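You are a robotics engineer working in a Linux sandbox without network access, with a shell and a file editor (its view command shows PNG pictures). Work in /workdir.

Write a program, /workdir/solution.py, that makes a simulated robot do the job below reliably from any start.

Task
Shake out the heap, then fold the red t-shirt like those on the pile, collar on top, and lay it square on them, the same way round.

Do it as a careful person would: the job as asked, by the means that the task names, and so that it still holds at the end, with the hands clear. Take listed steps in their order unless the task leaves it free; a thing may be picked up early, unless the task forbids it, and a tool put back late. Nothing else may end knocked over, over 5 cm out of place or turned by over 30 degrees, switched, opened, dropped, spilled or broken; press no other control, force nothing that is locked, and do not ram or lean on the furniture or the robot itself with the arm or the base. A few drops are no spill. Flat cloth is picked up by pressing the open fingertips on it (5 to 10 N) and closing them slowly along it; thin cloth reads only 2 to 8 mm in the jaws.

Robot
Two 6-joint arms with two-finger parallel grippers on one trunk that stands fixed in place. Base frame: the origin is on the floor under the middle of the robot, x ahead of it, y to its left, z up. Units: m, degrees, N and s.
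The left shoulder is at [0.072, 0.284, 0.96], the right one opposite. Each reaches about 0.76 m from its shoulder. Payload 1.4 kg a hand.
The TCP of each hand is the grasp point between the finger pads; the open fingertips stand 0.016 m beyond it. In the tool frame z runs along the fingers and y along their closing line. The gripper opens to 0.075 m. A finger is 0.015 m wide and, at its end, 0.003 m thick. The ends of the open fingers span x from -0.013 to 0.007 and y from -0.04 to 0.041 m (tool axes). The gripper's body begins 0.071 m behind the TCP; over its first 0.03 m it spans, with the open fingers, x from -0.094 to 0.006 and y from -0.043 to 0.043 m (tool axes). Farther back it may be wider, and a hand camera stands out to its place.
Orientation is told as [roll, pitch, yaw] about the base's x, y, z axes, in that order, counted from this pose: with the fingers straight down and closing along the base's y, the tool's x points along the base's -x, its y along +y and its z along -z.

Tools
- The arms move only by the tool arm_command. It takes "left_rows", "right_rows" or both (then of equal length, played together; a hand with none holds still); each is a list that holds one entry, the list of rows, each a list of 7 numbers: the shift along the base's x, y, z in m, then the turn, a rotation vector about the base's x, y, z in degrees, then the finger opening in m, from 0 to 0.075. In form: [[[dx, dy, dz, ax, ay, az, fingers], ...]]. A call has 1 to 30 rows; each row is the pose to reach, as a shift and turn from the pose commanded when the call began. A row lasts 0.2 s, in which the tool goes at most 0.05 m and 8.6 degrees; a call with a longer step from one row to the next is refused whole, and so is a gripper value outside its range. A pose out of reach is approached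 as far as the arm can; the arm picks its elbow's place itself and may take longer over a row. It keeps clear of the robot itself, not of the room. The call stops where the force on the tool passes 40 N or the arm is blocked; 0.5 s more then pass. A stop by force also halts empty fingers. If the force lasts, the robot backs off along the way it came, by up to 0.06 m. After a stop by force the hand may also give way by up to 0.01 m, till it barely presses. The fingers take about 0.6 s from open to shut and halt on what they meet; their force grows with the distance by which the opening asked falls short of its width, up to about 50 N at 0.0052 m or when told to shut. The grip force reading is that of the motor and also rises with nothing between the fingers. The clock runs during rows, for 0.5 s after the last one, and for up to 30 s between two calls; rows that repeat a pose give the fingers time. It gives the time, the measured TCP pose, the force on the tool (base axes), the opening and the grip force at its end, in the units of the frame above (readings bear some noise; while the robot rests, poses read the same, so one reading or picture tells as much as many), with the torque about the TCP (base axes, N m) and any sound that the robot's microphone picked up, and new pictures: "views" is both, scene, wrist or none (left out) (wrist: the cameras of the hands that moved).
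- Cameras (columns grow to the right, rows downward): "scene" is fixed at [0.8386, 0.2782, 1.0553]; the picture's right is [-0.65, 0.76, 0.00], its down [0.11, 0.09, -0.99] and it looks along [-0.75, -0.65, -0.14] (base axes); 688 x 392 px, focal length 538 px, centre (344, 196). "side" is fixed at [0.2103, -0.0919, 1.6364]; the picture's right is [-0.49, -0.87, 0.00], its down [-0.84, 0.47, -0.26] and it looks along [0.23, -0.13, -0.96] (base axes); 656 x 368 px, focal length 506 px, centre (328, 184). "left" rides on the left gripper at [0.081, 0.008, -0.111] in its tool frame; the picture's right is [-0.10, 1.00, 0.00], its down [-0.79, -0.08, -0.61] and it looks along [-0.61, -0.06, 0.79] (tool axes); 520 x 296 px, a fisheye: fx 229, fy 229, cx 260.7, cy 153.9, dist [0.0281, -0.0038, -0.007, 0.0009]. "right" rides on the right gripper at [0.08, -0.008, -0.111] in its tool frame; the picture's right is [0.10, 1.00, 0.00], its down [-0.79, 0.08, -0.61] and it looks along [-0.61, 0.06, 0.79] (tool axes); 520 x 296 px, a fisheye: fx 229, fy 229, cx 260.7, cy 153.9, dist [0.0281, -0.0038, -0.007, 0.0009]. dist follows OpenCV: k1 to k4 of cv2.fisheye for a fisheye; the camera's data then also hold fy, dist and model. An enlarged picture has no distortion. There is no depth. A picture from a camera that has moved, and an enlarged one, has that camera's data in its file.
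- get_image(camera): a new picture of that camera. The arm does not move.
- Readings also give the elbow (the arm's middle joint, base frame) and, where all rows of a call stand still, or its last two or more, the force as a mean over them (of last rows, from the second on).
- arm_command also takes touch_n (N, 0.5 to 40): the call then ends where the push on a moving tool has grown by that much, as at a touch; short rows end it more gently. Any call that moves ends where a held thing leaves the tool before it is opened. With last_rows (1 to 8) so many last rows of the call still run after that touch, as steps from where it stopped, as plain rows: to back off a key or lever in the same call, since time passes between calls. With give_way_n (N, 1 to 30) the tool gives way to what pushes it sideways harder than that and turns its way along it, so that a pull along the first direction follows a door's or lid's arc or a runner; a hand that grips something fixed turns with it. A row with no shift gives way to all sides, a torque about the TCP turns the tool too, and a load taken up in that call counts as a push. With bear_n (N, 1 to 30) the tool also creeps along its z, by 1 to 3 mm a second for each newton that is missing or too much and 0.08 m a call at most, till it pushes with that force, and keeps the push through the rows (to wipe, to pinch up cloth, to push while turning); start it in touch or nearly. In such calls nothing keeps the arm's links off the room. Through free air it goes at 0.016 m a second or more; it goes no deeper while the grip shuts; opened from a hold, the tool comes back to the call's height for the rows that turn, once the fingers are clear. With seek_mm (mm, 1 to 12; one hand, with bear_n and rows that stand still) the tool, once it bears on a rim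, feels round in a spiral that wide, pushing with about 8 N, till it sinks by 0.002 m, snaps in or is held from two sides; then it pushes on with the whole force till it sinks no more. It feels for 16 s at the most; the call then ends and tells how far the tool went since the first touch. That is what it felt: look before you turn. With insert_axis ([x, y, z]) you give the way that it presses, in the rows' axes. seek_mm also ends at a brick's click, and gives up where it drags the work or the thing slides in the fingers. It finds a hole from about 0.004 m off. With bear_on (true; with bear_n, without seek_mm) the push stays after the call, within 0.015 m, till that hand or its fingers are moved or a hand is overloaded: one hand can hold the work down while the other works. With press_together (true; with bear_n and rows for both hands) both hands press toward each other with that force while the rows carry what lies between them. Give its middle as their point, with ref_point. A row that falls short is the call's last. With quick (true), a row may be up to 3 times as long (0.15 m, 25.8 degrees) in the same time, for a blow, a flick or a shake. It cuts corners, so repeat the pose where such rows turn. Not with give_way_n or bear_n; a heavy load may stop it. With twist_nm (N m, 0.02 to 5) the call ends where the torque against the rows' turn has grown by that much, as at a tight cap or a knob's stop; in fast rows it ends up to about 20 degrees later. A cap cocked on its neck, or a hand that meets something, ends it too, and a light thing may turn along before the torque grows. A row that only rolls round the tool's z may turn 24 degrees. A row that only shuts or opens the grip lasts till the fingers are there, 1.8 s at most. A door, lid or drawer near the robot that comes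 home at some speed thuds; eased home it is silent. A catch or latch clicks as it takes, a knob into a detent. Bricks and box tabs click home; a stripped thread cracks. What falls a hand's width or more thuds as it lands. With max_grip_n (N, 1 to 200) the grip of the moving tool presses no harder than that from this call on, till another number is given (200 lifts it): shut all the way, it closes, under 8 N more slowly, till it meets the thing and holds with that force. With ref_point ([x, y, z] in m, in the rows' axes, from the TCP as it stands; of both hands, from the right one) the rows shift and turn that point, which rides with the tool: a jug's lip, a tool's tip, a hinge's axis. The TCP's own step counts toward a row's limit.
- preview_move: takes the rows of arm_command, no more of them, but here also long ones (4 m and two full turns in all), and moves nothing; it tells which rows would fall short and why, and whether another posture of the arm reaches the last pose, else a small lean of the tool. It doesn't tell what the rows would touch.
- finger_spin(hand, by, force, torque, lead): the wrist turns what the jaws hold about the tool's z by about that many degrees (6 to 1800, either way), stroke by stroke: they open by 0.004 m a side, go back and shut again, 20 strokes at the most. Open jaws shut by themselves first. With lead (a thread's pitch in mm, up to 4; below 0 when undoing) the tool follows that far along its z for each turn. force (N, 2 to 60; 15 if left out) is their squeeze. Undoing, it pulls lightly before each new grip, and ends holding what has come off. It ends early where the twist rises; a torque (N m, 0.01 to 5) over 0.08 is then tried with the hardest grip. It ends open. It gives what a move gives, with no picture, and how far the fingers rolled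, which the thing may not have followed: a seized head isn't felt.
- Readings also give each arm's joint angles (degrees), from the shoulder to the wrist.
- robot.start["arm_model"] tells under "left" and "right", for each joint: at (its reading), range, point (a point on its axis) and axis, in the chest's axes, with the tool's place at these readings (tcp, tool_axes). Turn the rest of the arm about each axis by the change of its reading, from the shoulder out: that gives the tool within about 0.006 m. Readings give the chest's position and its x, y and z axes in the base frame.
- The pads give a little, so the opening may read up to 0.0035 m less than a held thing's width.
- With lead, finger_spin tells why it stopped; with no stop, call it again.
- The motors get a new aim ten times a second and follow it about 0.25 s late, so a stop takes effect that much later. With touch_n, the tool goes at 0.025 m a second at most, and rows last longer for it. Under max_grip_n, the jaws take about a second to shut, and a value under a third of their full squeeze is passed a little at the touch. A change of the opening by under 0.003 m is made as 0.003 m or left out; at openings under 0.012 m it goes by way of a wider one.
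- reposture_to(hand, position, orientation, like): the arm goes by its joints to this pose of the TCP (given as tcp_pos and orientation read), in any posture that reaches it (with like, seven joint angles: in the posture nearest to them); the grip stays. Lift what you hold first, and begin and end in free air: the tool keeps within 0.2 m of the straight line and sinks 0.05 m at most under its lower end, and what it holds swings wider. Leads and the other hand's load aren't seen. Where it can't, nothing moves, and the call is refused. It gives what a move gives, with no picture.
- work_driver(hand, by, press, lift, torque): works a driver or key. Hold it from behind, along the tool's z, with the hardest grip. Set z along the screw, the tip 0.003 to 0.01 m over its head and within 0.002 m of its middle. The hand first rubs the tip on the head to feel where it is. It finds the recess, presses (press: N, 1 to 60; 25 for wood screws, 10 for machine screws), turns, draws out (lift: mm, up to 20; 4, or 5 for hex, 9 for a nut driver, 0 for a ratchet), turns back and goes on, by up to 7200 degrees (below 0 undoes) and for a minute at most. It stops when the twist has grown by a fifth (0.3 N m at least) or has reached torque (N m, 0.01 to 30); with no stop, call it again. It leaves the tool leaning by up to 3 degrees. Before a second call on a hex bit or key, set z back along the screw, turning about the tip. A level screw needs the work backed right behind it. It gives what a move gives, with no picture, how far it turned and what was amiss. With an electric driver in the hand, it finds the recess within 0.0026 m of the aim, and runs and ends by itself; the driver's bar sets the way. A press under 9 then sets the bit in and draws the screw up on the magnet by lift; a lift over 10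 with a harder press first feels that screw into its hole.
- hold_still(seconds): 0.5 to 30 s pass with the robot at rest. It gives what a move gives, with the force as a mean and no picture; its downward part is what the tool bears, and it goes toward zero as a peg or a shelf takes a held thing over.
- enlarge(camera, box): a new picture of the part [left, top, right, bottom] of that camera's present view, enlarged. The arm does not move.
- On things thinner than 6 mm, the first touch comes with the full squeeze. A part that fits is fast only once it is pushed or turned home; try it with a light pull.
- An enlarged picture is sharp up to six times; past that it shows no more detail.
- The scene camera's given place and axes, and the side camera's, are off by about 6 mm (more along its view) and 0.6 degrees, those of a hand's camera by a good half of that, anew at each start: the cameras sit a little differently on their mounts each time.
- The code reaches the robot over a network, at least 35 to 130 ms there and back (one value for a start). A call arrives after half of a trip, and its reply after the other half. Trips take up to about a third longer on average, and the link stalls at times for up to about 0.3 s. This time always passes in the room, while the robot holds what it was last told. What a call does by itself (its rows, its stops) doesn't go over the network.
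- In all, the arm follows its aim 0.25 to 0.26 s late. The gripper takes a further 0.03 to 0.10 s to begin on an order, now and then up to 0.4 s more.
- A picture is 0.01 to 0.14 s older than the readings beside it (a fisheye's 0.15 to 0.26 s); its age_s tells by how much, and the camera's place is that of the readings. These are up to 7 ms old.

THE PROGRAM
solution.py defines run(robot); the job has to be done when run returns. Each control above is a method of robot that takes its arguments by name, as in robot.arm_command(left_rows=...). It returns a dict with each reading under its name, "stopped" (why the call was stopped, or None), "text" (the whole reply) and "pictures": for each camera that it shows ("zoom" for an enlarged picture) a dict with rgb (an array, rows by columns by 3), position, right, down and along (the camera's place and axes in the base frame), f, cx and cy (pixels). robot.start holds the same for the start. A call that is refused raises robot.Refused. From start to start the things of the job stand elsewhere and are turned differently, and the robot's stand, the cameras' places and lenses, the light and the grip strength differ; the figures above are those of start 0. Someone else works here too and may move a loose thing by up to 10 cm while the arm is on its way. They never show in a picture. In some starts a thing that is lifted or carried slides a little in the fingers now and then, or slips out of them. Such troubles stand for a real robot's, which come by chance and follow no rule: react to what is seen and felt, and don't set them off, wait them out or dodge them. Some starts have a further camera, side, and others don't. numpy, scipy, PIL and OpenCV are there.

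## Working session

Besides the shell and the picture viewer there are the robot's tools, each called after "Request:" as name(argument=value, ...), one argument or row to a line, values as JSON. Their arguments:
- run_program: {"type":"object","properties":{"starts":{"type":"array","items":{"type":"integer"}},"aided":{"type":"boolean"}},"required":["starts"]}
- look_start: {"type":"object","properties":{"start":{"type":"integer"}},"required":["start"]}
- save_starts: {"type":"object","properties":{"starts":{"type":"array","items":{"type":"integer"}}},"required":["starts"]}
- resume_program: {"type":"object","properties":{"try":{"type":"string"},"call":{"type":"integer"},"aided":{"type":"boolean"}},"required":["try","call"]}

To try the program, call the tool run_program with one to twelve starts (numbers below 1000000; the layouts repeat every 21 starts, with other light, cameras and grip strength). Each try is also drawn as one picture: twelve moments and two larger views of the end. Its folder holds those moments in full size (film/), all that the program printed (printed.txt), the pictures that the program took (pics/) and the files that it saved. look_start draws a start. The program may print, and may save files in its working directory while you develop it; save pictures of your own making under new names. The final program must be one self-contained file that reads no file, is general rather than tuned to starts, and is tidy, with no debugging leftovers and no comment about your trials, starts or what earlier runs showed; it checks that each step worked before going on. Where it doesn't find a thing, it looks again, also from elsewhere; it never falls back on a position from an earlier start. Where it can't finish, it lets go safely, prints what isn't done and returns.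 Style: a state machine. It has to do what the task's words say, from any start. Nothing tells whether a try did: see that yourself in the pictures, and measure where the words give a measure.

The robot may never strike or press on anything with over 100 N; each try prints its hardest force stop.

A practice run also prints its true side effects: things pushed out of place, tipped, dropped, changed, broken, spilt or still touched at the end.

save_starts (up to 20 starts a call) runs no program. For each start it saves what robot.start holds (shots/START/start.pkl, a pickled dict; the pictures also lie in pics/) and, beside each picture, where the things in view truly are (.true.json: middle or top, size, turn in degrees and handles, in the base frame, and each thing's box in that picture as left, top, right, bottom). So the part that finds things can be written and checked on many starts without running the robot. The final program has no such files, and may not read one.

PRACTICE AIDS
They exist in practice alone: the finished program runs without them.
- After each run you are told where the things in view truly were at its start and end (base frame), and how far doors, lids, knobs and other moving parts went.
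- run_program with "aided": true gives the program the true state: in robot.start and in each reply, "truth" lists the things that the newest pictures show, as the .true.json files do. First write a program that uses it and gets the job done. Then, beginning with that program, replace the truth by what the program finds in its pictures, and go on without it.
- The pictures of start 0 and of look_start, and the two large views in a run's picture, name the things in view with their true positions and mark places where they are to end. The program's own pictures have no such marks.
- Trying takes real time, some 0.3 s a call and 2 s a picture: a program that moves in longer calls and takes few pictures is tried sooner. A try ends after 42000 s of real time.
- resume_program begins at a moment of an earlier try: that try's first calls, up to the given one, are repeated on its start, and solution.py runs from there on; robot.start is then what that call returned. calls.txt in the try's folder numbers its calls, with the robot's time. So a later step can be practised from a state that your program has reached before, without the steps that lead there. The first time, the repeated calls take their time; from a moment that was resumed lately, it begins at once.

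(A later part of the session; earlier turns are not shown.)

```bash
cd /workdir && cat src/p5_shirt.py src/p4_things.py
```

```text
# ------------------------------------------------------ the shirt's shape
#
# The shirt's frame lies in the middle of its hem and heads for its collar.

HALF_WIDTH, LENGTH, ARMPIT, SLEEVE_SPAN = 0.16, 0.425, 0.26, 0.45
CLOTH_Z = TABLE_Z + 0.006
FOLD_LINE, PARCEL_SIZE = 0.085, (0.215, 0.18)
FARTHEST_HOLD, FARTHEST_PINCH = 0.71, 0.66


class Cloth:
    """The outline of the red cloth, whose edges lie at height z."""

    def __init__(self, eyes, view, z=CLOTH_Z):
        self.eyes, self.view = eyes, view
        self.top = top = eyes.top(view, z)
        self.outline, self.area = top.outline(top.coloured(*RED))
        mask = np.zeros(top.clear.shape, np.uint8)
        if self.area:
            cv2.fillPoly(mask, [np.round((self.outline - top.origin) / top.cell)[:, ::-1].astype(np.int32)], 1)
        self.points = top.points[mask > 0]
        self.middle = self.points.mean(0) if self.area else None
        inner, outer = (cv2.distanceTransform(m, cv2.DIST_L2, 5) for m in (mask, 1 - mask))
        self._depth = (inner - outer) * top.cell

    def depth(self, points):
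        """How far inside the outline the points lie; negative outside."""
        return self.top.value(self._depth + 1, points) - 1

    def offset(self, reply, hand, point):
        """How far the cloth round this point lies from where it was seen from afar.

        A camera that looks at it at a slant tells only how far it lies to the side.
        """
        (x, y), view = point[:2], self.eyes.view(reply, hand)
        close = self.eyes.top(view, self.top.z, (x - 0.05, x + 0.05, y - 0.05, y + 0.05))
        red, distance = close.coloured(*RED) > 0, np.linalg.norm(close.points - (x, y), axis=-1)
        known = close.clear & (distance < 0.05) & (red | (close.rgb.max(2) > 0.35))
        if known.sum() < 300:
            return np.zeros(2)
        shifts = np.mgrid[-0.046:0.047:0.002, -0.046:0.047:0.002].reshape(2, -1).T
        depth = self.depth(close.points[known] - shifts[:, None])
        wrong = np.clip(np.where(red[known], -depth, depth) / 0.004 + 0.5, 0, 1)
        misfit = np.average(wrong, 1, np.exp(-(distance[known] / 0.04) ** 2))
        best = (misfit + 50 * (shifts ** 2).sum(1)).argmin()
        sight = unit(view.position - point)
        ahead, doubt = unit(sight[:2]), np.interp(sight[2], [0.65, 0.8], [1, 0.1])
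        shift = shifts[best] - doubt * (shifts[best] @ ahead) * ahead
        if misfit[best] > 0.2 or np.linalg.norm(shift) > 0.04:
            raise Trouble('the shirt is not where it was seen')
        return np.clip(shift, -0.01, 0.01)

    def tip(self, direction, near=None, within=0.06):
        """The outline's outermost point in this direction, if so wished of those near a point."""
        ahead = self.outline @ towards(direction)
        if near is not None:
            ahead = ahead - 2 * np.maximum(np.linalg.norm(self.outline - near, axis=1) - within, 0)
        return self.outline[ahead.argmax()]

    def inward(self, point):
        """The direction that leads into the cloth from a point near its edge."""
        distances = np.linalg.norm(self.points - point[:2], axis=1)
        return unit(self.points[distances < distances.min() + 0.035].mean(0) - point[:2])

    def tips(self):
        return np.unique([self.tip(direction) for direction in range(0, 360, 10)], axis=0)

    def far_ends(self):
        """Pairs of tips, each with the left one first; those that lie farthest apart come first."""
        tips = sorted(self.tips(), key=lambda tip: tip[1])
        return sorted(((a, b) for i, a in enumerate(tips) for b in tips[:i]), key=lambda ends: -np.linalg.norm(ends[0] - ends[1]))

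    def hem(self):
        """The two tips most like the ends of a hem on the near side, and how like (0 to 1)."""
        best = None, 0.
        for a, b in self.far_ends():
            up = unit(turned(b - a, 90))
            if 1.45 * HALF_WIDTH < np.linalg.norm(b - a) < 2.15 * HALF_WIDTH and abs(heading(up)) < 30 and up @ (self.middle - a) > 0:
                edges = np.vstack([np.linspace(a, b, 20), np.linspace(a, a + 0.12 * up, 10), np.linspace(b, b + 0.12 * up, 10)])
                likeness = np.exp(-(self.depth(edges) / 0.018) ** 2).mean()
                best = max(best, ((a, b), likeness), key=lambda pair: pair[1])
        return best

    def sleeve_tips(self):
        """The outermost points, left and right, of the far half, as far as the hands reach it."""
        def tip(hand):
            too_far = np.linalg.norm(self.outline - BASE[hand][:2], axis=1) - FARTHEST_PINCH
            too_near = min(self.middle[0], 0.6) - self.outline[:, 0]
            return self.outline[(self.outline @ towards(60 * SIDE[hand]) - 9 * np.maximum(too_far, too_near).clip(0)).argmax()]

        return [tip(hand) for hand in HANDS]

    def sleeve_tips_askew(self, guess):
        """After it hung by one sleeve only: the other sleeve, which lies nearest, and one of the ends it hung by, the likelier first."""
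        nearest = self.tip(180)
        ends = sorted(self.sleeve_tips(), key=lambda end: abs(np.linalg.norm(end - nearest) - SLEEVE_SPAN))
        return sorted([nearest, ends[guess % 2]], key=lambda tip: -tip[1])

    def body(self, guess, half):
        """The frame and half width that fit the hem and the sides below the sleeves."""
        points = self.outline[guess.local(self.outline)[:, 0] < ARMPIT - 0.04]
        if len(points) < 50:
            raise Trouble('the shirt is not where it was laid')

        def errors(x):
            u, v = Frame(*x[:3]).local(points).T
            return np.maximum(-u, abs(v) - x[3])

        x = least_squares(errors, [*guess.place, half], loss='cauchy', f_scale=0.004, x_scale=[1, 1, 300, 1]).x
        return Frame(*x[:3]), x[3]

    def follow(self, frame, side):
        """The shirt's frame again, by the hem, the collar and the side that is still spread out."""
        u, v = frame.local(self.outline).T
        hem, edge = (u < 0.03) & (abs(v) < 0.06), (u > 0.06) & (u < ARMPIT - 0.04) & (side * v > FOLD_LINE + 0.03)
        if min(hem.sum(), edge.sum()) >= 10:
            frame = frame.moved([np.median(u[hem]), np.polyfit(u[edge], v[edge], 1)[1] - side * HALF_WIDTH])
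        return self.headed_for_neck(frame)

    def headed_for_neck(self, frame):
        return Frame(*frame.origin, heading(self.neck(frame).origin - frame.origin))

    def neck(self, frame):
        """The middle of the collar's edge, between its two tips, as a frame that heads like the shirt's."""
        ends = [self.tip(frame.angle + 15 * s, frame.world([LENGTH + 0.01, 0.052 * s]), 0.03) for s in (1, -1)]
        return Frame(*np.mean(ends, 0), frame.angle).moved([-0.012, 0])

    def extent(self, frame, side, low, high):
        """How far the cloth reaches to this side (1 left, -1 right) between two levels above the hem."""
        u, v = frame.local(self.outline).T
        return np.max(side * v[(u > low) & (u < high)], initial=-1.)

    def sleeve_hold(self, frame, side):
        """Where to take a sleeve, in the shirt's frame and mirrored to its left."""
        u, v = frame.local(self.points).T
        sleeve = (u > ARMPIT - 0.04) & (u < max(FARTHEST_HOLD - frame.origin[0], ARMPIT + 0.03))
        outer = sleeve & (side * v > (side * v[sleeve]).max() - 0.03)
        return np.array([u[outer].mean(), side * v[outer].mean()])

    def hem_corner(self, frame, side):
        """Where the hem and a side meet, in the shirt's frame and mirrored to its left."""
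        u, v = frame.local(self.outline).T
        v = side * v
        close = (u < 0.1) & (v > HALF_WIDTH - 0.06)
        if close.sum() < 20:
            raise Trouble('a corner of the hem is not to be seen')
        return np.array([np.percentile(u[close], 10), np.percentile(v[close & (u < u[close].min() + 0.05)], 85)])

    def span(self, frame, low, high):
        """The middle of the cloth between two levels, and half the span to hold it by."""
        left, right = (self.extent(frame, side, low, high) for side in (1, -1))
        return (left - right) / 2, np.clip((left + right) / 2 - 0.02, 0.064, 0.08)

    def open_end(self, parcel):
        """The middle of the folded shirt's shoulders, as a frame that heads for its fold, and half the span to hold it by."""
        frame = parcel.moved([parcel.half[0], 0], 180)
        middle, half = self.span(frame, 0.015, 0.05)
        u, v = frame.local(self.outline).T
        return frame.moved([np.min(u[abs(abs(v - middle) - half) < 0.006], initial=0.02), middle]), half

    def flaw_of_side(self, frame, side):
        """What keeps this side from lying spread out, or None."""
        if self.extent(frame, side, ARMPIT - 0.03, LENGTH) < HALF_WIDTH - 0.012:
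            return 'a sleeve is turned in'
        if self.depth(frame.world([LENGTH - 0.05, side * 0.11])) < 0:
            return 'a shoulder is turned in'
        edge = frame.world([(u, side * HALF_WIDTH) for u in np.arange(0.04, 0.21, 0.02)])
        if self.depth(edge).min() < -0.02 or self.depth(frame.world([0, side * HALF_WIDTH])) < -0.035:
            return 'a side is turned in'

    def flaw_of_fold(self, frame, side):
        """What is wrong with this side, which has been turned over, or None."""
        widths = [self.extent(frame, side, u, u + 0.06) for u in np.arange(0.02, 0.36, 0.06)]
        if max(widths) > FOLD_LINE + 0.034 or min(widths) < FOLD_LINE - 0.03:
            return 'a side is not folded straight'

    def bulge(self, frame, side):
        """Where the upper half of a folded side sticks out, in the shirt's frame and mirrored to its left; None if it doesn't."""
        u, v = frame.local(self.outline).T
        out = (u > LENGTH / 2) & (side * v > FOLD_LINE + 0.025)
        if out.sum() > 5:
            return np.array([u[out].mean(), np.percentile(side * v[out], 80)])


def find_cloth(eyes, view):
    cloth = Cloth(eyes, view)
    return cloth if cloth.area > 0.008 else None


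# ---------------------------------------------------------- tray and pile

RED = (-15, 30), 0.33
CARDBOARD = (34, 63), 0.17
TRAY_HEIGHT = 0.055
PILE_HEIGHT, SHIRT_HEIGHT = 0.042, 0.02
PILE_TOP = TABLE_Z + PILE_HEIGHT


class Box(Frame):
    """A rectangle on the table; `half` holds half its length (along u) and half its width."""

    def __init__(self, x, y, angle, half):
        super().__init__(x, y, angle)
        self.half = np.array(half, float)

    def corners(self):
        return self.world(self.half * [(-1, -1), (1, -1), (1, 1), (-1, 1)])

    def turned_to(self, angle):
        """The same rectangle, described by the one of its four headings nearest to angle."""
        quarters = int(np.round(wrap(angle - self.angle) / 90))
        return Box(*self.origin, wrap(self.angle + 90 * quarters), self.half[::-1] if quarters % 2 else self.half)

    def lengthwise(self, angle):
        """The same rectangle, headed along its longer side and within a right angle of angle."""
        longer = self.angle + (90 if self.half[1] > self.half[0] else 0)
        return self.turned_to(angle + wrap(longer - angle, 180))

    def gap(self, places, half):
        """The clearance to rectangles of this half size at these places (rows of x, y, angle)."""
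        offset, angle = self.local(places[..., :2]), places[..., 2] - self.angle
        c, s = abs(np.cos(np.radians(angle)))[..., None], abs(np.sin(np.radians(angle)))[..., None]
        along_own = abs(offset) - self.half - c * half - s * half[::-1]
        along_theirs = abs(turned(offset, -angle)) - half - c * self.half - s * self.half[::-1]
        return np.maximum(along_own, along_theirs).max(-1)


def outside(polygon, points):
    """Signed distance of points from a convex, anticlockwise polygon."""
    normals = unit(np.roll(polygon, -1, 0) - polygon)[:, ::-1] * [1, -1]
    return ((points[:, None] - polygon) * normals).sum(-1).max(1)


def fit_box(top, mask, depth, tolerance):
    """The upright box, with its top in the map's plane, that has the mask's outline; None if there is none."""
    outline, area = top.outline(cv2.morphologyEx(mask, cv2.MORPH_CLOSE, np.ones((5, 5), np.uint8)))
    if area < 0.02:
        return None
    (x, y), size, angle = cv2.minAreaRect(outline.astype(np.float32))
    seen = top.in_sight(outline)
    if seen.mean() < 0.85:
        return None
    eye = top.view.position
    shrink = (eye[2] - top.z) / (eye[2] - top.z + depth)

    def errors(p):
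        rim = Box(*p[:3], p[3:]).corners()
        hull = np.vstack([rim, eye[:2] + (rim - eye[:2]) * shrink])
        return outside(hull[cv2.convexHull(hull.astype(np.float32), returnPoints=False)[:, 0]], outline[seen][::2])

    fit = least_squares(errors, [x, y, angle, size[0] / 2, size[1] / 2], loss='cauchy', f_scale=0.003,
                        x_scale=[1, 1, 400, 1, 1])
    return Box(*fit.x[:3], fit.x[3:]) if np.percentile(abs(fit.fun), 70) < tolerance and min(fit.x[3:]) > 0.06 else None


def find_tray(eyes, view):
    top = eyes.top(view, TABLE_Z + TRAY_HEIGHT)
    return fit_box(top, top.coloured(*CARDBOARD), TRAY_HEIGHT, 0.005)


def pile_mask(top):
    """Cloth that is neither red nor the colour of cardboard."""
    return top.coloured((65, 181), 0.25) | top.coloured((-181, -60), 0.2)


def find_pile(eyes, view):
    top = eyes.top(view, PILE_TOP - 0.005)
    return fit_box(top, pile_mask(top), PILE_HEIGHT - 0.01, 0.008)


def find_stack(eyes, view):
    """The pile with the red shirt on it."""
    top = eyes.top(view, PILE_TOP + SHIRT_HEIGHT / 2)
    return fit_box(top, pile_mask(top) | top.coloured(*RED), PILE_HEIGHT + SHIRT_HEIGHT / 2 - 0.005, 0.012)


def find_parcel(top):
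    """The folded red shirt, in a map at the height of its top."""
    return fit_box(top, top.coloured(*RED), SHIRT_HEIGHT / 2, 0.012)


def neckline(eyes, view, neck, z, doubt=0.014):
    """How clearly the round seam of a collar's front stands out from the cloth's grain, and how far to the left it lies.

    The frame `neck` lies in the middle of the shirt's upper edge, give or take `doubt`, and heads away from its body.
    """
    zoom = eyes.enlarged(view, at_height(neck.world([(u, side * (0.066 + doubt)) for u in (doubt, -0.11) for side in (1, -1)]), z))
    x, y = neck.origin
    top = eyes.top(zoom, z, (x - 0.15, x + 0.15, y - 0.15, y + 0.15), 0.0005)
    shade = np.log(top.rgb.mean(2)).astype(np.float32)
    seams = cv2.GaussianBlur(shade, (0, 0), 7) - cv2.GaussianBlur(shade, (0, 0), 2)
    u, v, radius = (a[..., None] for a in np.mgrid[-0.085:doubt - 0.059:0.001, -doubt:doubt + 0.001:0.002, 0.045:0.066:0.005])
    around = np.radians(np.linspace(-55, 55, 60))

    def darkness(bend):
        rise = 1 - np.cos(around)
        arcs = np.stack([u + radius * (rise if bend > 0 else rise.max() - rise), v + radius * np.sin(around)], -1)
        return np.percentile(top.value(seams, neck.world(arcs)), 35, axis=-1)

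    like_a_collar, the_other_way = darkness(1), darkness(-1)
    return (like_a_collar.max() - the_other_way.mean()) / the_other_way.std(), v.flat[like_a_collar.argmax()]
```

```bash
cd /workdir && cat src/p7_slide.py src/p2_arms.py
```

```text
# ------------------------------------------------ sliding the tray and pile
#
# The pile lies where only the right hand reaches, and only two hands can lay the shirt neatly. So the pile is
# towed in by a fingertip on its top and, once the shirt lies on it, pushed back by two fingertips at its side.
# Either way it runs on an arc whose curvature grows with the distance between its middle and the line of force.
# Places are rows of (x, y, angle).

SHOULDER = BASE['right'][:2]
TOWED_RADIUS, PUSHED_RADIUS = 0.112, 0.095
TOW_AREA = np.array([0.072, 0.053])
PUSH_REACH = (([20, 40, 60, 80, 94, 98], [0.675, 0.65, 0.605, 0.545, 0.51, 0]),
              ([58, 62, 80, 100, 120, 140, 160], [0, 0.59, 0.54, 0.485, 0.44, 0.405, 0.38]))
TRAY_STOPOVER = Frame(0.56, 0.07, 80)


def wall_pose(wall, above=0.):
    return at_height(wall.origin, TABLE_Z + 0.042 + above), tool(wall.angle, 46)


def tray_grip(tray, goal):
    """A hand and a place on the tray's walls that it reaches both before and after the slide, or None."""
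    length, width = tray.half
    holds = [((-length + 0.045, width - 0.002), 0), ((-length + 0.025, width - 0.002), 0), ((length - 0.045, width - 0.002), 180),
             ((-length + 0.002, width - 0.045), -90), ((length - 0.002, width - 0.045), -90)]
    for hand in ('right', 'left'):
        for hold in holds:
            poses = [wall_pose(place.moved(*hold), above) for place in (tray, goal) for above in (0, 0.08)]
            if all(slack(hand, p + 0.006 * unit(BASE[hand] - p), R) > 1 and trunk_gap(p, R) > 0 for p, R in poses):
                return hand, hold


def slide_tray(arms, tray, goal):
    """Pinch the tray's wall and slide it to the goal or, if no grip allows that, to a stopover; returns where to."""
    goal = goal if tray_grip(tray, goal) else TRAY_STOPOVER
    if not tray_grip(tray, goal):
        raise Trouble('the tray is out of reach')
    hand, hold = tray_grip(tray, goal)
    start, end = tray.moved(*hold), goal.moved(*hold)

    def at(wall, above=0.):
        return {hand: wall_pose(wall, above)}

    path = arms.path(hand).fingers(0.06).to(at(start, 0.08), by_joints=True).to(at(start), step=0.02)
    path.fingers(0.).wait(1).run(max_grip_n=15)
    if not arms.holds(hand):
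        raise Trouble("the fingers missed the tray's wall")
    if hand == 'right' and np.linalg.norm(end.origin - start.origin) > 0.2:
        azimuth = 0.7 * max(heading(wall.origin - SHOULDER) for wall in (start, end))
        reach = max(np.linalg.norm(wall.origin - SHOULDER) for wall in (start, end)) - 0.04
        path.to(at(Frame(*SHOULDER + reach * towards(azimuth), azimuth + 25), 0.002), step=0.03, turn=6)
    path.to(at(end, 0.002), step=0.03, turn=6).wait(1).run()
    let_go(path, [hand], 0.04).to(at(end, 0.08), step=0.03).run(max_grip_n=200)
    return Box(*goal.place, tray.half)


def on_arc(start, end, share):
    """The place after this share of the arc from start to end."""
    turn = end[..., 2] - start[..., 2]
    scale = share * np.sinc(share * turn / 360) / np.sinc(turn / 360)
    chord = turned(end[..., :2] - start[..., :2], (share - 1) * turn / 2) * scale[..., None]
    return start + np.concatenate([chord, share * turn[..., None]], -1)


def course_of(start, end):
    """The way that the pile's middle goes along the arc, in the pile's own axes, and its turn in radians."""
    turn = end[..., 2] - start[..., 2]
    return turned(end[..., :2] - start[..., :2], -start[..., 2] - turn / 2) / np.sinc(turn / 360)[..., None], np.radians(turn)


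def tow_holds(start, end, half):
    """Where on the pile to press for each arc, and a cost that is infinite where it can't be done."""
    course, turn = course_of(start, end)
    length = np.linalg.norm(course, axis=-1) + 1e-9
    course = course / length[..., None]
    ahead = np.linspace(-0.06, 0.08, 8)[:, None]
    holds = ahead[..., None] * course + (TOWED_RADIUS ** 2 * turn / length)[..., None] * course[..., ::-1] * [1, -1]
    costs = np.where((abs(holds) < TOW_AREA).all(-1), length * (2 + 40 * np.maximum(0.03 - ahead, 0)), np.inf)
    for share in (0, 0.5, 1):
        place = on_arc(start, end, share)
        point = place[..., :2] + turned(holds, place[..., 2])
        reach = np.linalg.norm(point - SHOULDER, axis=-1)
        costs += np.where((point[..., 0] > 0.28) & (reach < 0.675), 4 * np.maximum(reach - 0.58, 0), np.inf)
    best = costs.argmin(0), np.arange(len(turn))
    return holds[best], costs[best]


def push_holds(start, end, half):
    """For each arc: where on the pile's side to push, heading which way and with which roll of the hand; and the cost."""
    course, turn = course_of(start, end)
    face = np.round(heading(course) / 90)
    ahead, aside = (turned(course, -90 * face) + 1e-9).T
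    depth, width = np.where(face % 2, half[1], half[0]), np.where(face % 2, half[0], half[1])
    line = -(PUSHED_RADIUS ** 2 * turn + depth * aside) / ahead
    offset = np.clip(line, 0.058 - width, width - 0.058)
    hold = turned(np.column_stack([-depth, offset]), 90 * face)
    slant, beside = abs(aside / ahead) / 0.45, abs(line - offset) / 0.025
    costs = np.where((slant < 1) & (beside < 1), 2 * ahead + 0.5 * slant ** 4 + 0.5 * beside ** 4, np.inf) + [[0], [0.3]]
    for share in (0, 0.5, 1):
        place = on_arc(start, end, share)
        point, direction = place[:, :2] + turned(hold, place[:, 2]), place[:, 2] + 90 * face
        across_arm = abs(wrap(direction - heading(point - SHOULDER)))
        spare = np.array([np.interp(across_arm, *reach) for reach in PUSH_REACH]) - np.linalg.norm(point - SHOULDER, axis=-1)
        behind = point - (0.16 if share else 0.19) * towards(direction)
        clear = (behind[:, 0] > TRUNK_FRONT + 0.02) | (behind[:, 1] < -TRUNK_HALF_WIDTH - 0.12)
        costs += np.where((spare > 0) & clear, 5 * np.maximum(0.03 - spare, 0), np.inf)
    return np.column_stack([hold, 90 * face, 180 * costs.argmin(0)]), costs.min(0)


def plan_slide(pile, goal, tolerance, holds_for, allowed):
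    """The first arc, as (hold, end), of the cheapest way to the goal; None if it is best to stay.

    Random arcs are added backwards from the goal; of the places they start at, the best in each neighbourhood is kept.
    """
    def arcs(starts, ends):
        holds, costs = holds_for(starts, ends, pile.half)
        free = allowed(on_arc(starts, ends, 0.33)) & allowed(on_arc(starts, ends, 0.67)) & allowed(ends)
        length, turn = np.linalg.norm((ends - starts)[:, :2], axis=1), abs(ends - starts)[:, 2]
        inexact = (0.08 * length * (1 + turn / 30) / (tolerance[0] + 0.12 * np.linalg.norm((ends - goal)[:, :2], axis=1))) ** 2
        return holds, np.where(free & (length < 0.3) & (turn < 100), 1 + costs + inexact, np.inf)

    def off_goal(places):
        off = places - goal
        return ((off[..., :2] / tolerance[:2]) ** 2).sum(-1) + (wrap(off[..., 2]) / tolerance[2]) ** 2

    random = np.random.default_rng(0)
    close = goal + random.normal(size=(3000, 3)) * tolerance * 2 * random.uniform(0, 1.4, (3000, 1)) ** 2
    places, to_go = close, off_goal(close)
    for _ in range(5):
        parents = random.integers(len(places), size=20000)
        length = random.uniform(0.02, 0.3, len(parents))
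        turn = random.uniform(-1, 1, len(parents)) * np.minimum(750 * length, 100)
        starts = places[parents] + np.column_stack([length[:, None] * towards(random.uniform(0, 360, len(parents))), turn])
        places, to_go = np.vstack([places, starts]), np.r_[to_go, to_go[parents] + arcs(starts, places[parents])[1]]
        order = np.argsort(to_go)[:np.isfinite(to_go).sum()]
        cells = np.round(places[order] / [0.02, 0.02, 10]) @ [1e6, 1e3, 1]
        keep = order[np.unique(cells, return_index=True)[1]]
        places, to_go = places[keep], to_go[keep]
    ends, to_go = np.vstack([close, places]), np.r_[off_goal(close), to_go]
    ends[:, 2] = pile.angle + wrap(ends[:, 2] - pile.angle)
    holds, costs = arcs(np.broadcast_to(pile.place, ends.shape), ends)
    best = (costs + to_go).argmin()
    return (holds[best], ends[best]) if costs[best] + to_go[best] < off_goal(pile.place) else None


def tow(arms, hold, start, end):
    """Press on the pile at `hold` and lead it along the arc, turning the fingers with it."""
    places = [on_arc(start, end, share) for share in np.linspace(0, 1, 7)]
    points = [Frame(*place).world(hold) for place in places]
    spin = np.array([place[2] - heading(point - SHOULDER) for place, point in zip(places, points)])

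    def at(i, above=None):
        outward = points[i] - SHOULDER
        depth = np.interp(np.linalg.norm(outward), [0.25, 0.33, 0.48, 0.62], [0.012, 0.018, 0.027, 0.038])
        for lean in range(10, 60, 2):
            R = tool(heading(outward), lean, np.clip(spin[i] - spin[3], -60, 60))
            p = at_height(points[i], PILE_TOP) - FINGERTIP * R[:, 2]
            if slack('right', p - depth * UP, R) > 4:
                break
        return {'right': (p + (-depth if above is None else above) * UP, R)}

    path = arms.path('right').fingers(0.)
    path.to(at(0, 0.08), by_joints=True).to(at(0, 0.012), step=0.025).to(at(0), step=0.015).wait(1)
    for i in range(1, len(points)):
        path.to(at(i), step=0.03)
    path.wait(1).to(at(-1, 0.02), step=0.02).to(at(-1, 0.08)).run()


def push(arms, hold, start, end):
    """Push the pile's lowest shirt along the arc, with both open fingertips just over the table, which they feel for first."""
    leans = sorted(range(14, 31 if hold[3] else 47, 2), key=lambda lean: abs(lean - (24 if hold[3] else 38)))

    def contact(share):
        return Frame(*on_arc(start, end, share)).moved(hold[:2], hold[2])

    def sag(share):
        """How far the hand hangs below its command; far out, it stays above."""
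        return np.interp(np.linalg.norm(contact(share).origin - SHOULDER), [0.4, 0.54], [0.003, -0.007])

    def at(share, back=0., above=0.):
        tips = at_height(contact(share).world([-back - (0.006 if hold[3] else 0.01), 0]), TABLE_Z + sag(share) + above)
        poses = [(tips - FINGERTIP * R[:, 2], R) for R in (tool(contact(share).angle, lean, hold[3]) for lean in leans)]
        return {'right': next((pose for pose in poses if slack('right', *pose) > 3), poses[0])}

    path = arms.path('right').fingers(0.075)
    path.to(at(0, 0.035, 0.12), by_joints=True).to(at(0, 0.035, 0.022), step=0.035).to(at(0, 0.035, -0.006), step=0.007).run()
    above = np.clip(arms.lag('right')[2] + sag(0) - 0.001, 0.006, 0.014)
    path.to(at(0, 0.035, above)).to(at(0, 0, above), step=0.02).run()
    for share in np.linspace(0, 1, 7)[1:]:
        path.to(at(share, -0.005 * share, above), step=0.025, turn=6)
    path.to(at(1, 0.03, 0.02), step=0.025).to(at(1, 0.04, 0.12)).run()


def leaning(hand, p, yaw=0., lean=0., roll=0.):
    """The pose at p, within reach, whose lean and roll are nearest to the wished ones."""
    p = np.array(p, float)
    rolls = np.linspace(roll, 0, 1 + int(abs(roll) / 8))
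    for _, t, r in sorted((abs(t - lean) + abs(r - roll) / 2, t, r) for t in range(-30, 111, 2) for r in rolls):
        R = tool(yaw, t, r)
        if slack(hand, p, R) > 4 and (p[2] > TRUNK_TOP or trunk_gap(p, R) > 0):
            return p, R
    raise Trouble(f'the {hand} hand cannot reach {np.round(p, 2)}')


# ------------------------------------------------------------------ motion

class Arms:
    """Keeps the commanded poses and sends rows to the robot."""

    def __init__(self, robot, joint_errors):
        self.robot, self.reply, self.joint_errors = robot, robot.start, joint_errors
        self.aim = {h: read_pose(self.reply, h) for h in HANDS}
        self.opening = {h: self.width(h) if self.width(h) > 0.015 else 0. for h in HANDS}
        self.in_step, self.deeper, self.least_gap = True, {h: 0. for h in HANDS}, -0.005

    def width(self, hand):
        return min(self.reply[hand + '_gripper_width'], 0.075)

    def holds(self, hand, thickness=0.):
        return self.opening[hand] == 0 and self.width(hand) > max(thickness, 0.0008)

    def lag(self, hand):
        """How far the hand has stayed off its commanded place."""
        return read_pose(self.reply, hand)[0] - self.aim[hand][0]

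    def command_for(self, hand, p, R):
        """The pose to command for the hand to come to this one in spite of its joints' errors."""
        p, R = within_reach(hand, np.array(p, float), R, 0.15)
        joints = inverse(hand, p, R)
        if joints is not None:
            error = misplacement(hand, joints, self.joint_errors[hand])[1] * [1, 1, 0.5]
            p = p - np.minimum(error, [max(trunk_gap(p, R), 0), np.inf, np.inf])
        return p, R

    def path(self, *hands):
        return Path(self, hands or HANDS)

    def play(self, rows, views=None, **options):
        count = len(next(iter(rows.values())))
        for first in range(0, count, 30):
            part = {h: r[first:first + 30] for h, r in rows.items()}
            arguments = {h + '_rows': [[[*map(float, p - self.aim[h][0]), *map(float, to_rotvec(R @ self.aim[h][1].T)),
                                         float(opening)] for p, R, opening in r]] for h, r in part.items()}
            if views and first + 30 >= count:
                arguments['views'] = views
            try:
                self.reply = self.robot.arm_command(**arguments, **options)
            except self.robot.Refused as refusal:
                raise Trouble(f'a move was refused: {refusal}')
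            short = next((line for line in self.reply['text'].splitlines() if 'out of reach' in line), None)
            cut = self.reply['stopped'] or short
            for h, r in part.items():
                self.aim[h] = read_pose(self.reply, h) if cut else r[-1][:2]
                self.opening[h] = r[-1][2] if not cut else self.width(h) if self.width(h) > 0.015 else 0.
            if cut:
                self.in_step &= not short
                self.least_gap += 0.025 * ('other arm' in cut)
                raise Trouble(cut)
        return self.reply

    def get_in_step(self):
        """After a move fell short, the commanded poses are known only roughly: set them anew."""
        if not self.in_step:
            for hand, (p, R) in self.aim.items():
                angles = Rotation.from_matrix(R @ DOWN).as_euler('xyz', degrees=True)
                try:
                    self.reply = self.robot.reposture_to(hand=hand, position=p.tolist(), orientation=angles.tolist(),
                                                         like=self.reply[hand + '_joint angles'])
                except self.robot.Refused:
                    self.aim[hand] = read_pose(self.reply, hand)
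            self.in_step = True


class Path:
    """Rows for one or both hands, put together stretch by stretch."""

    def __init__(self, arms, hands):
        self.arms, self.rows = arms, {h: [] for h in hands}
        self.at, self.opening = dict(arms.aim), dict(arms.opening)

    @staticmethod
    def _between(hand, start, goal, count, by_joints):
        """Poses along the straight line or, if so wished or that leaves the reach, along the joints' way."""
        steps = np.arange(1, count + 1) / count
        turn = to_rotvec(goal[1] @ start[1].T)
        line = [within_reach(hand, start[0] + (goal[0] - start[0]) * s, from_rotvec(turn * s) @ start[1]) for s in steps]
        a, b = inverse(hand, *start), inverse(hand, *goal)
        if a is None or b is None or not by_joints and all(slack(hand, *pose) > 0.4 for pose in line):
            return line
        return [forward(hand, a + (b - a) * s) for s in steps]

    def _move(self, goals, step=0.047, turn=8.3, rows=1, by_joints=False, opening=None):
        """Move the given hands together, in as few rows as the step and turn per row allow."""
        goals = {h: within_reach(h, *goal, 0.15) for h, goal in goals.items()}
        while True:
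            poses = {h: self._between(h, self.at[h], g, rows, by_joints) for h, g in goals.items()}
            need = max([max(np.linalg.norm(b[0] - a[0]) / step, np.linalg.norm(to_rotvec(b[1] @ a[1].T)) / turn)
                        for h in poses for a, b in zip([self.at[h]] + poses[h], poses[h])], default=0)
            if need <= 1 or rows > 90:
                break
            rows = max(rows + 1, int(rows * need))
        for h in self.rows:
            begin = self.opening[h]
            if h in goals:
                self.at[h] = goals[h]
                self.opening[h] = begin if opening is None else opening
            widths = np.linspace(begin, self.opening[h], rows + 1)[1:]
            self.rows[h] += [(*pose, w) for pose, w in zip(poses.get(h, [self.at[h]] * rows), widths)]
        return self

    def to(self, goals, **how):
        return self._move({h: self.arms.command_for(h, *goal) for h, goal in goals.items()}, **how)

    def each_by(self, shifts, **how):
        return self._move({h: (self.at[h][0] + shift, self.at[h][1]) for h, shift in shifts.items()}, **how)

    def by(self, shift, hands=None, **how):
        return self.each_by({h: shift for h in hands or self.rows}, **how)

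    def wait(self, rows=1):
        return self._move({}, rows=rows)

    def fingers(self, opening, hands=None):
        """Set the opening for the rows that follow."""
        self.opening.update({h: opening for h in hands or self.rows})
        return self

    def run(self, **options):
        rows, self.rows = self.rows, {h: [] for h in self.rows}
        reply = self.arms.play(rows, **options)
        self.at, self.opening = dict(self.arms.aim), dict(self.arms.opening)
        return reply
```

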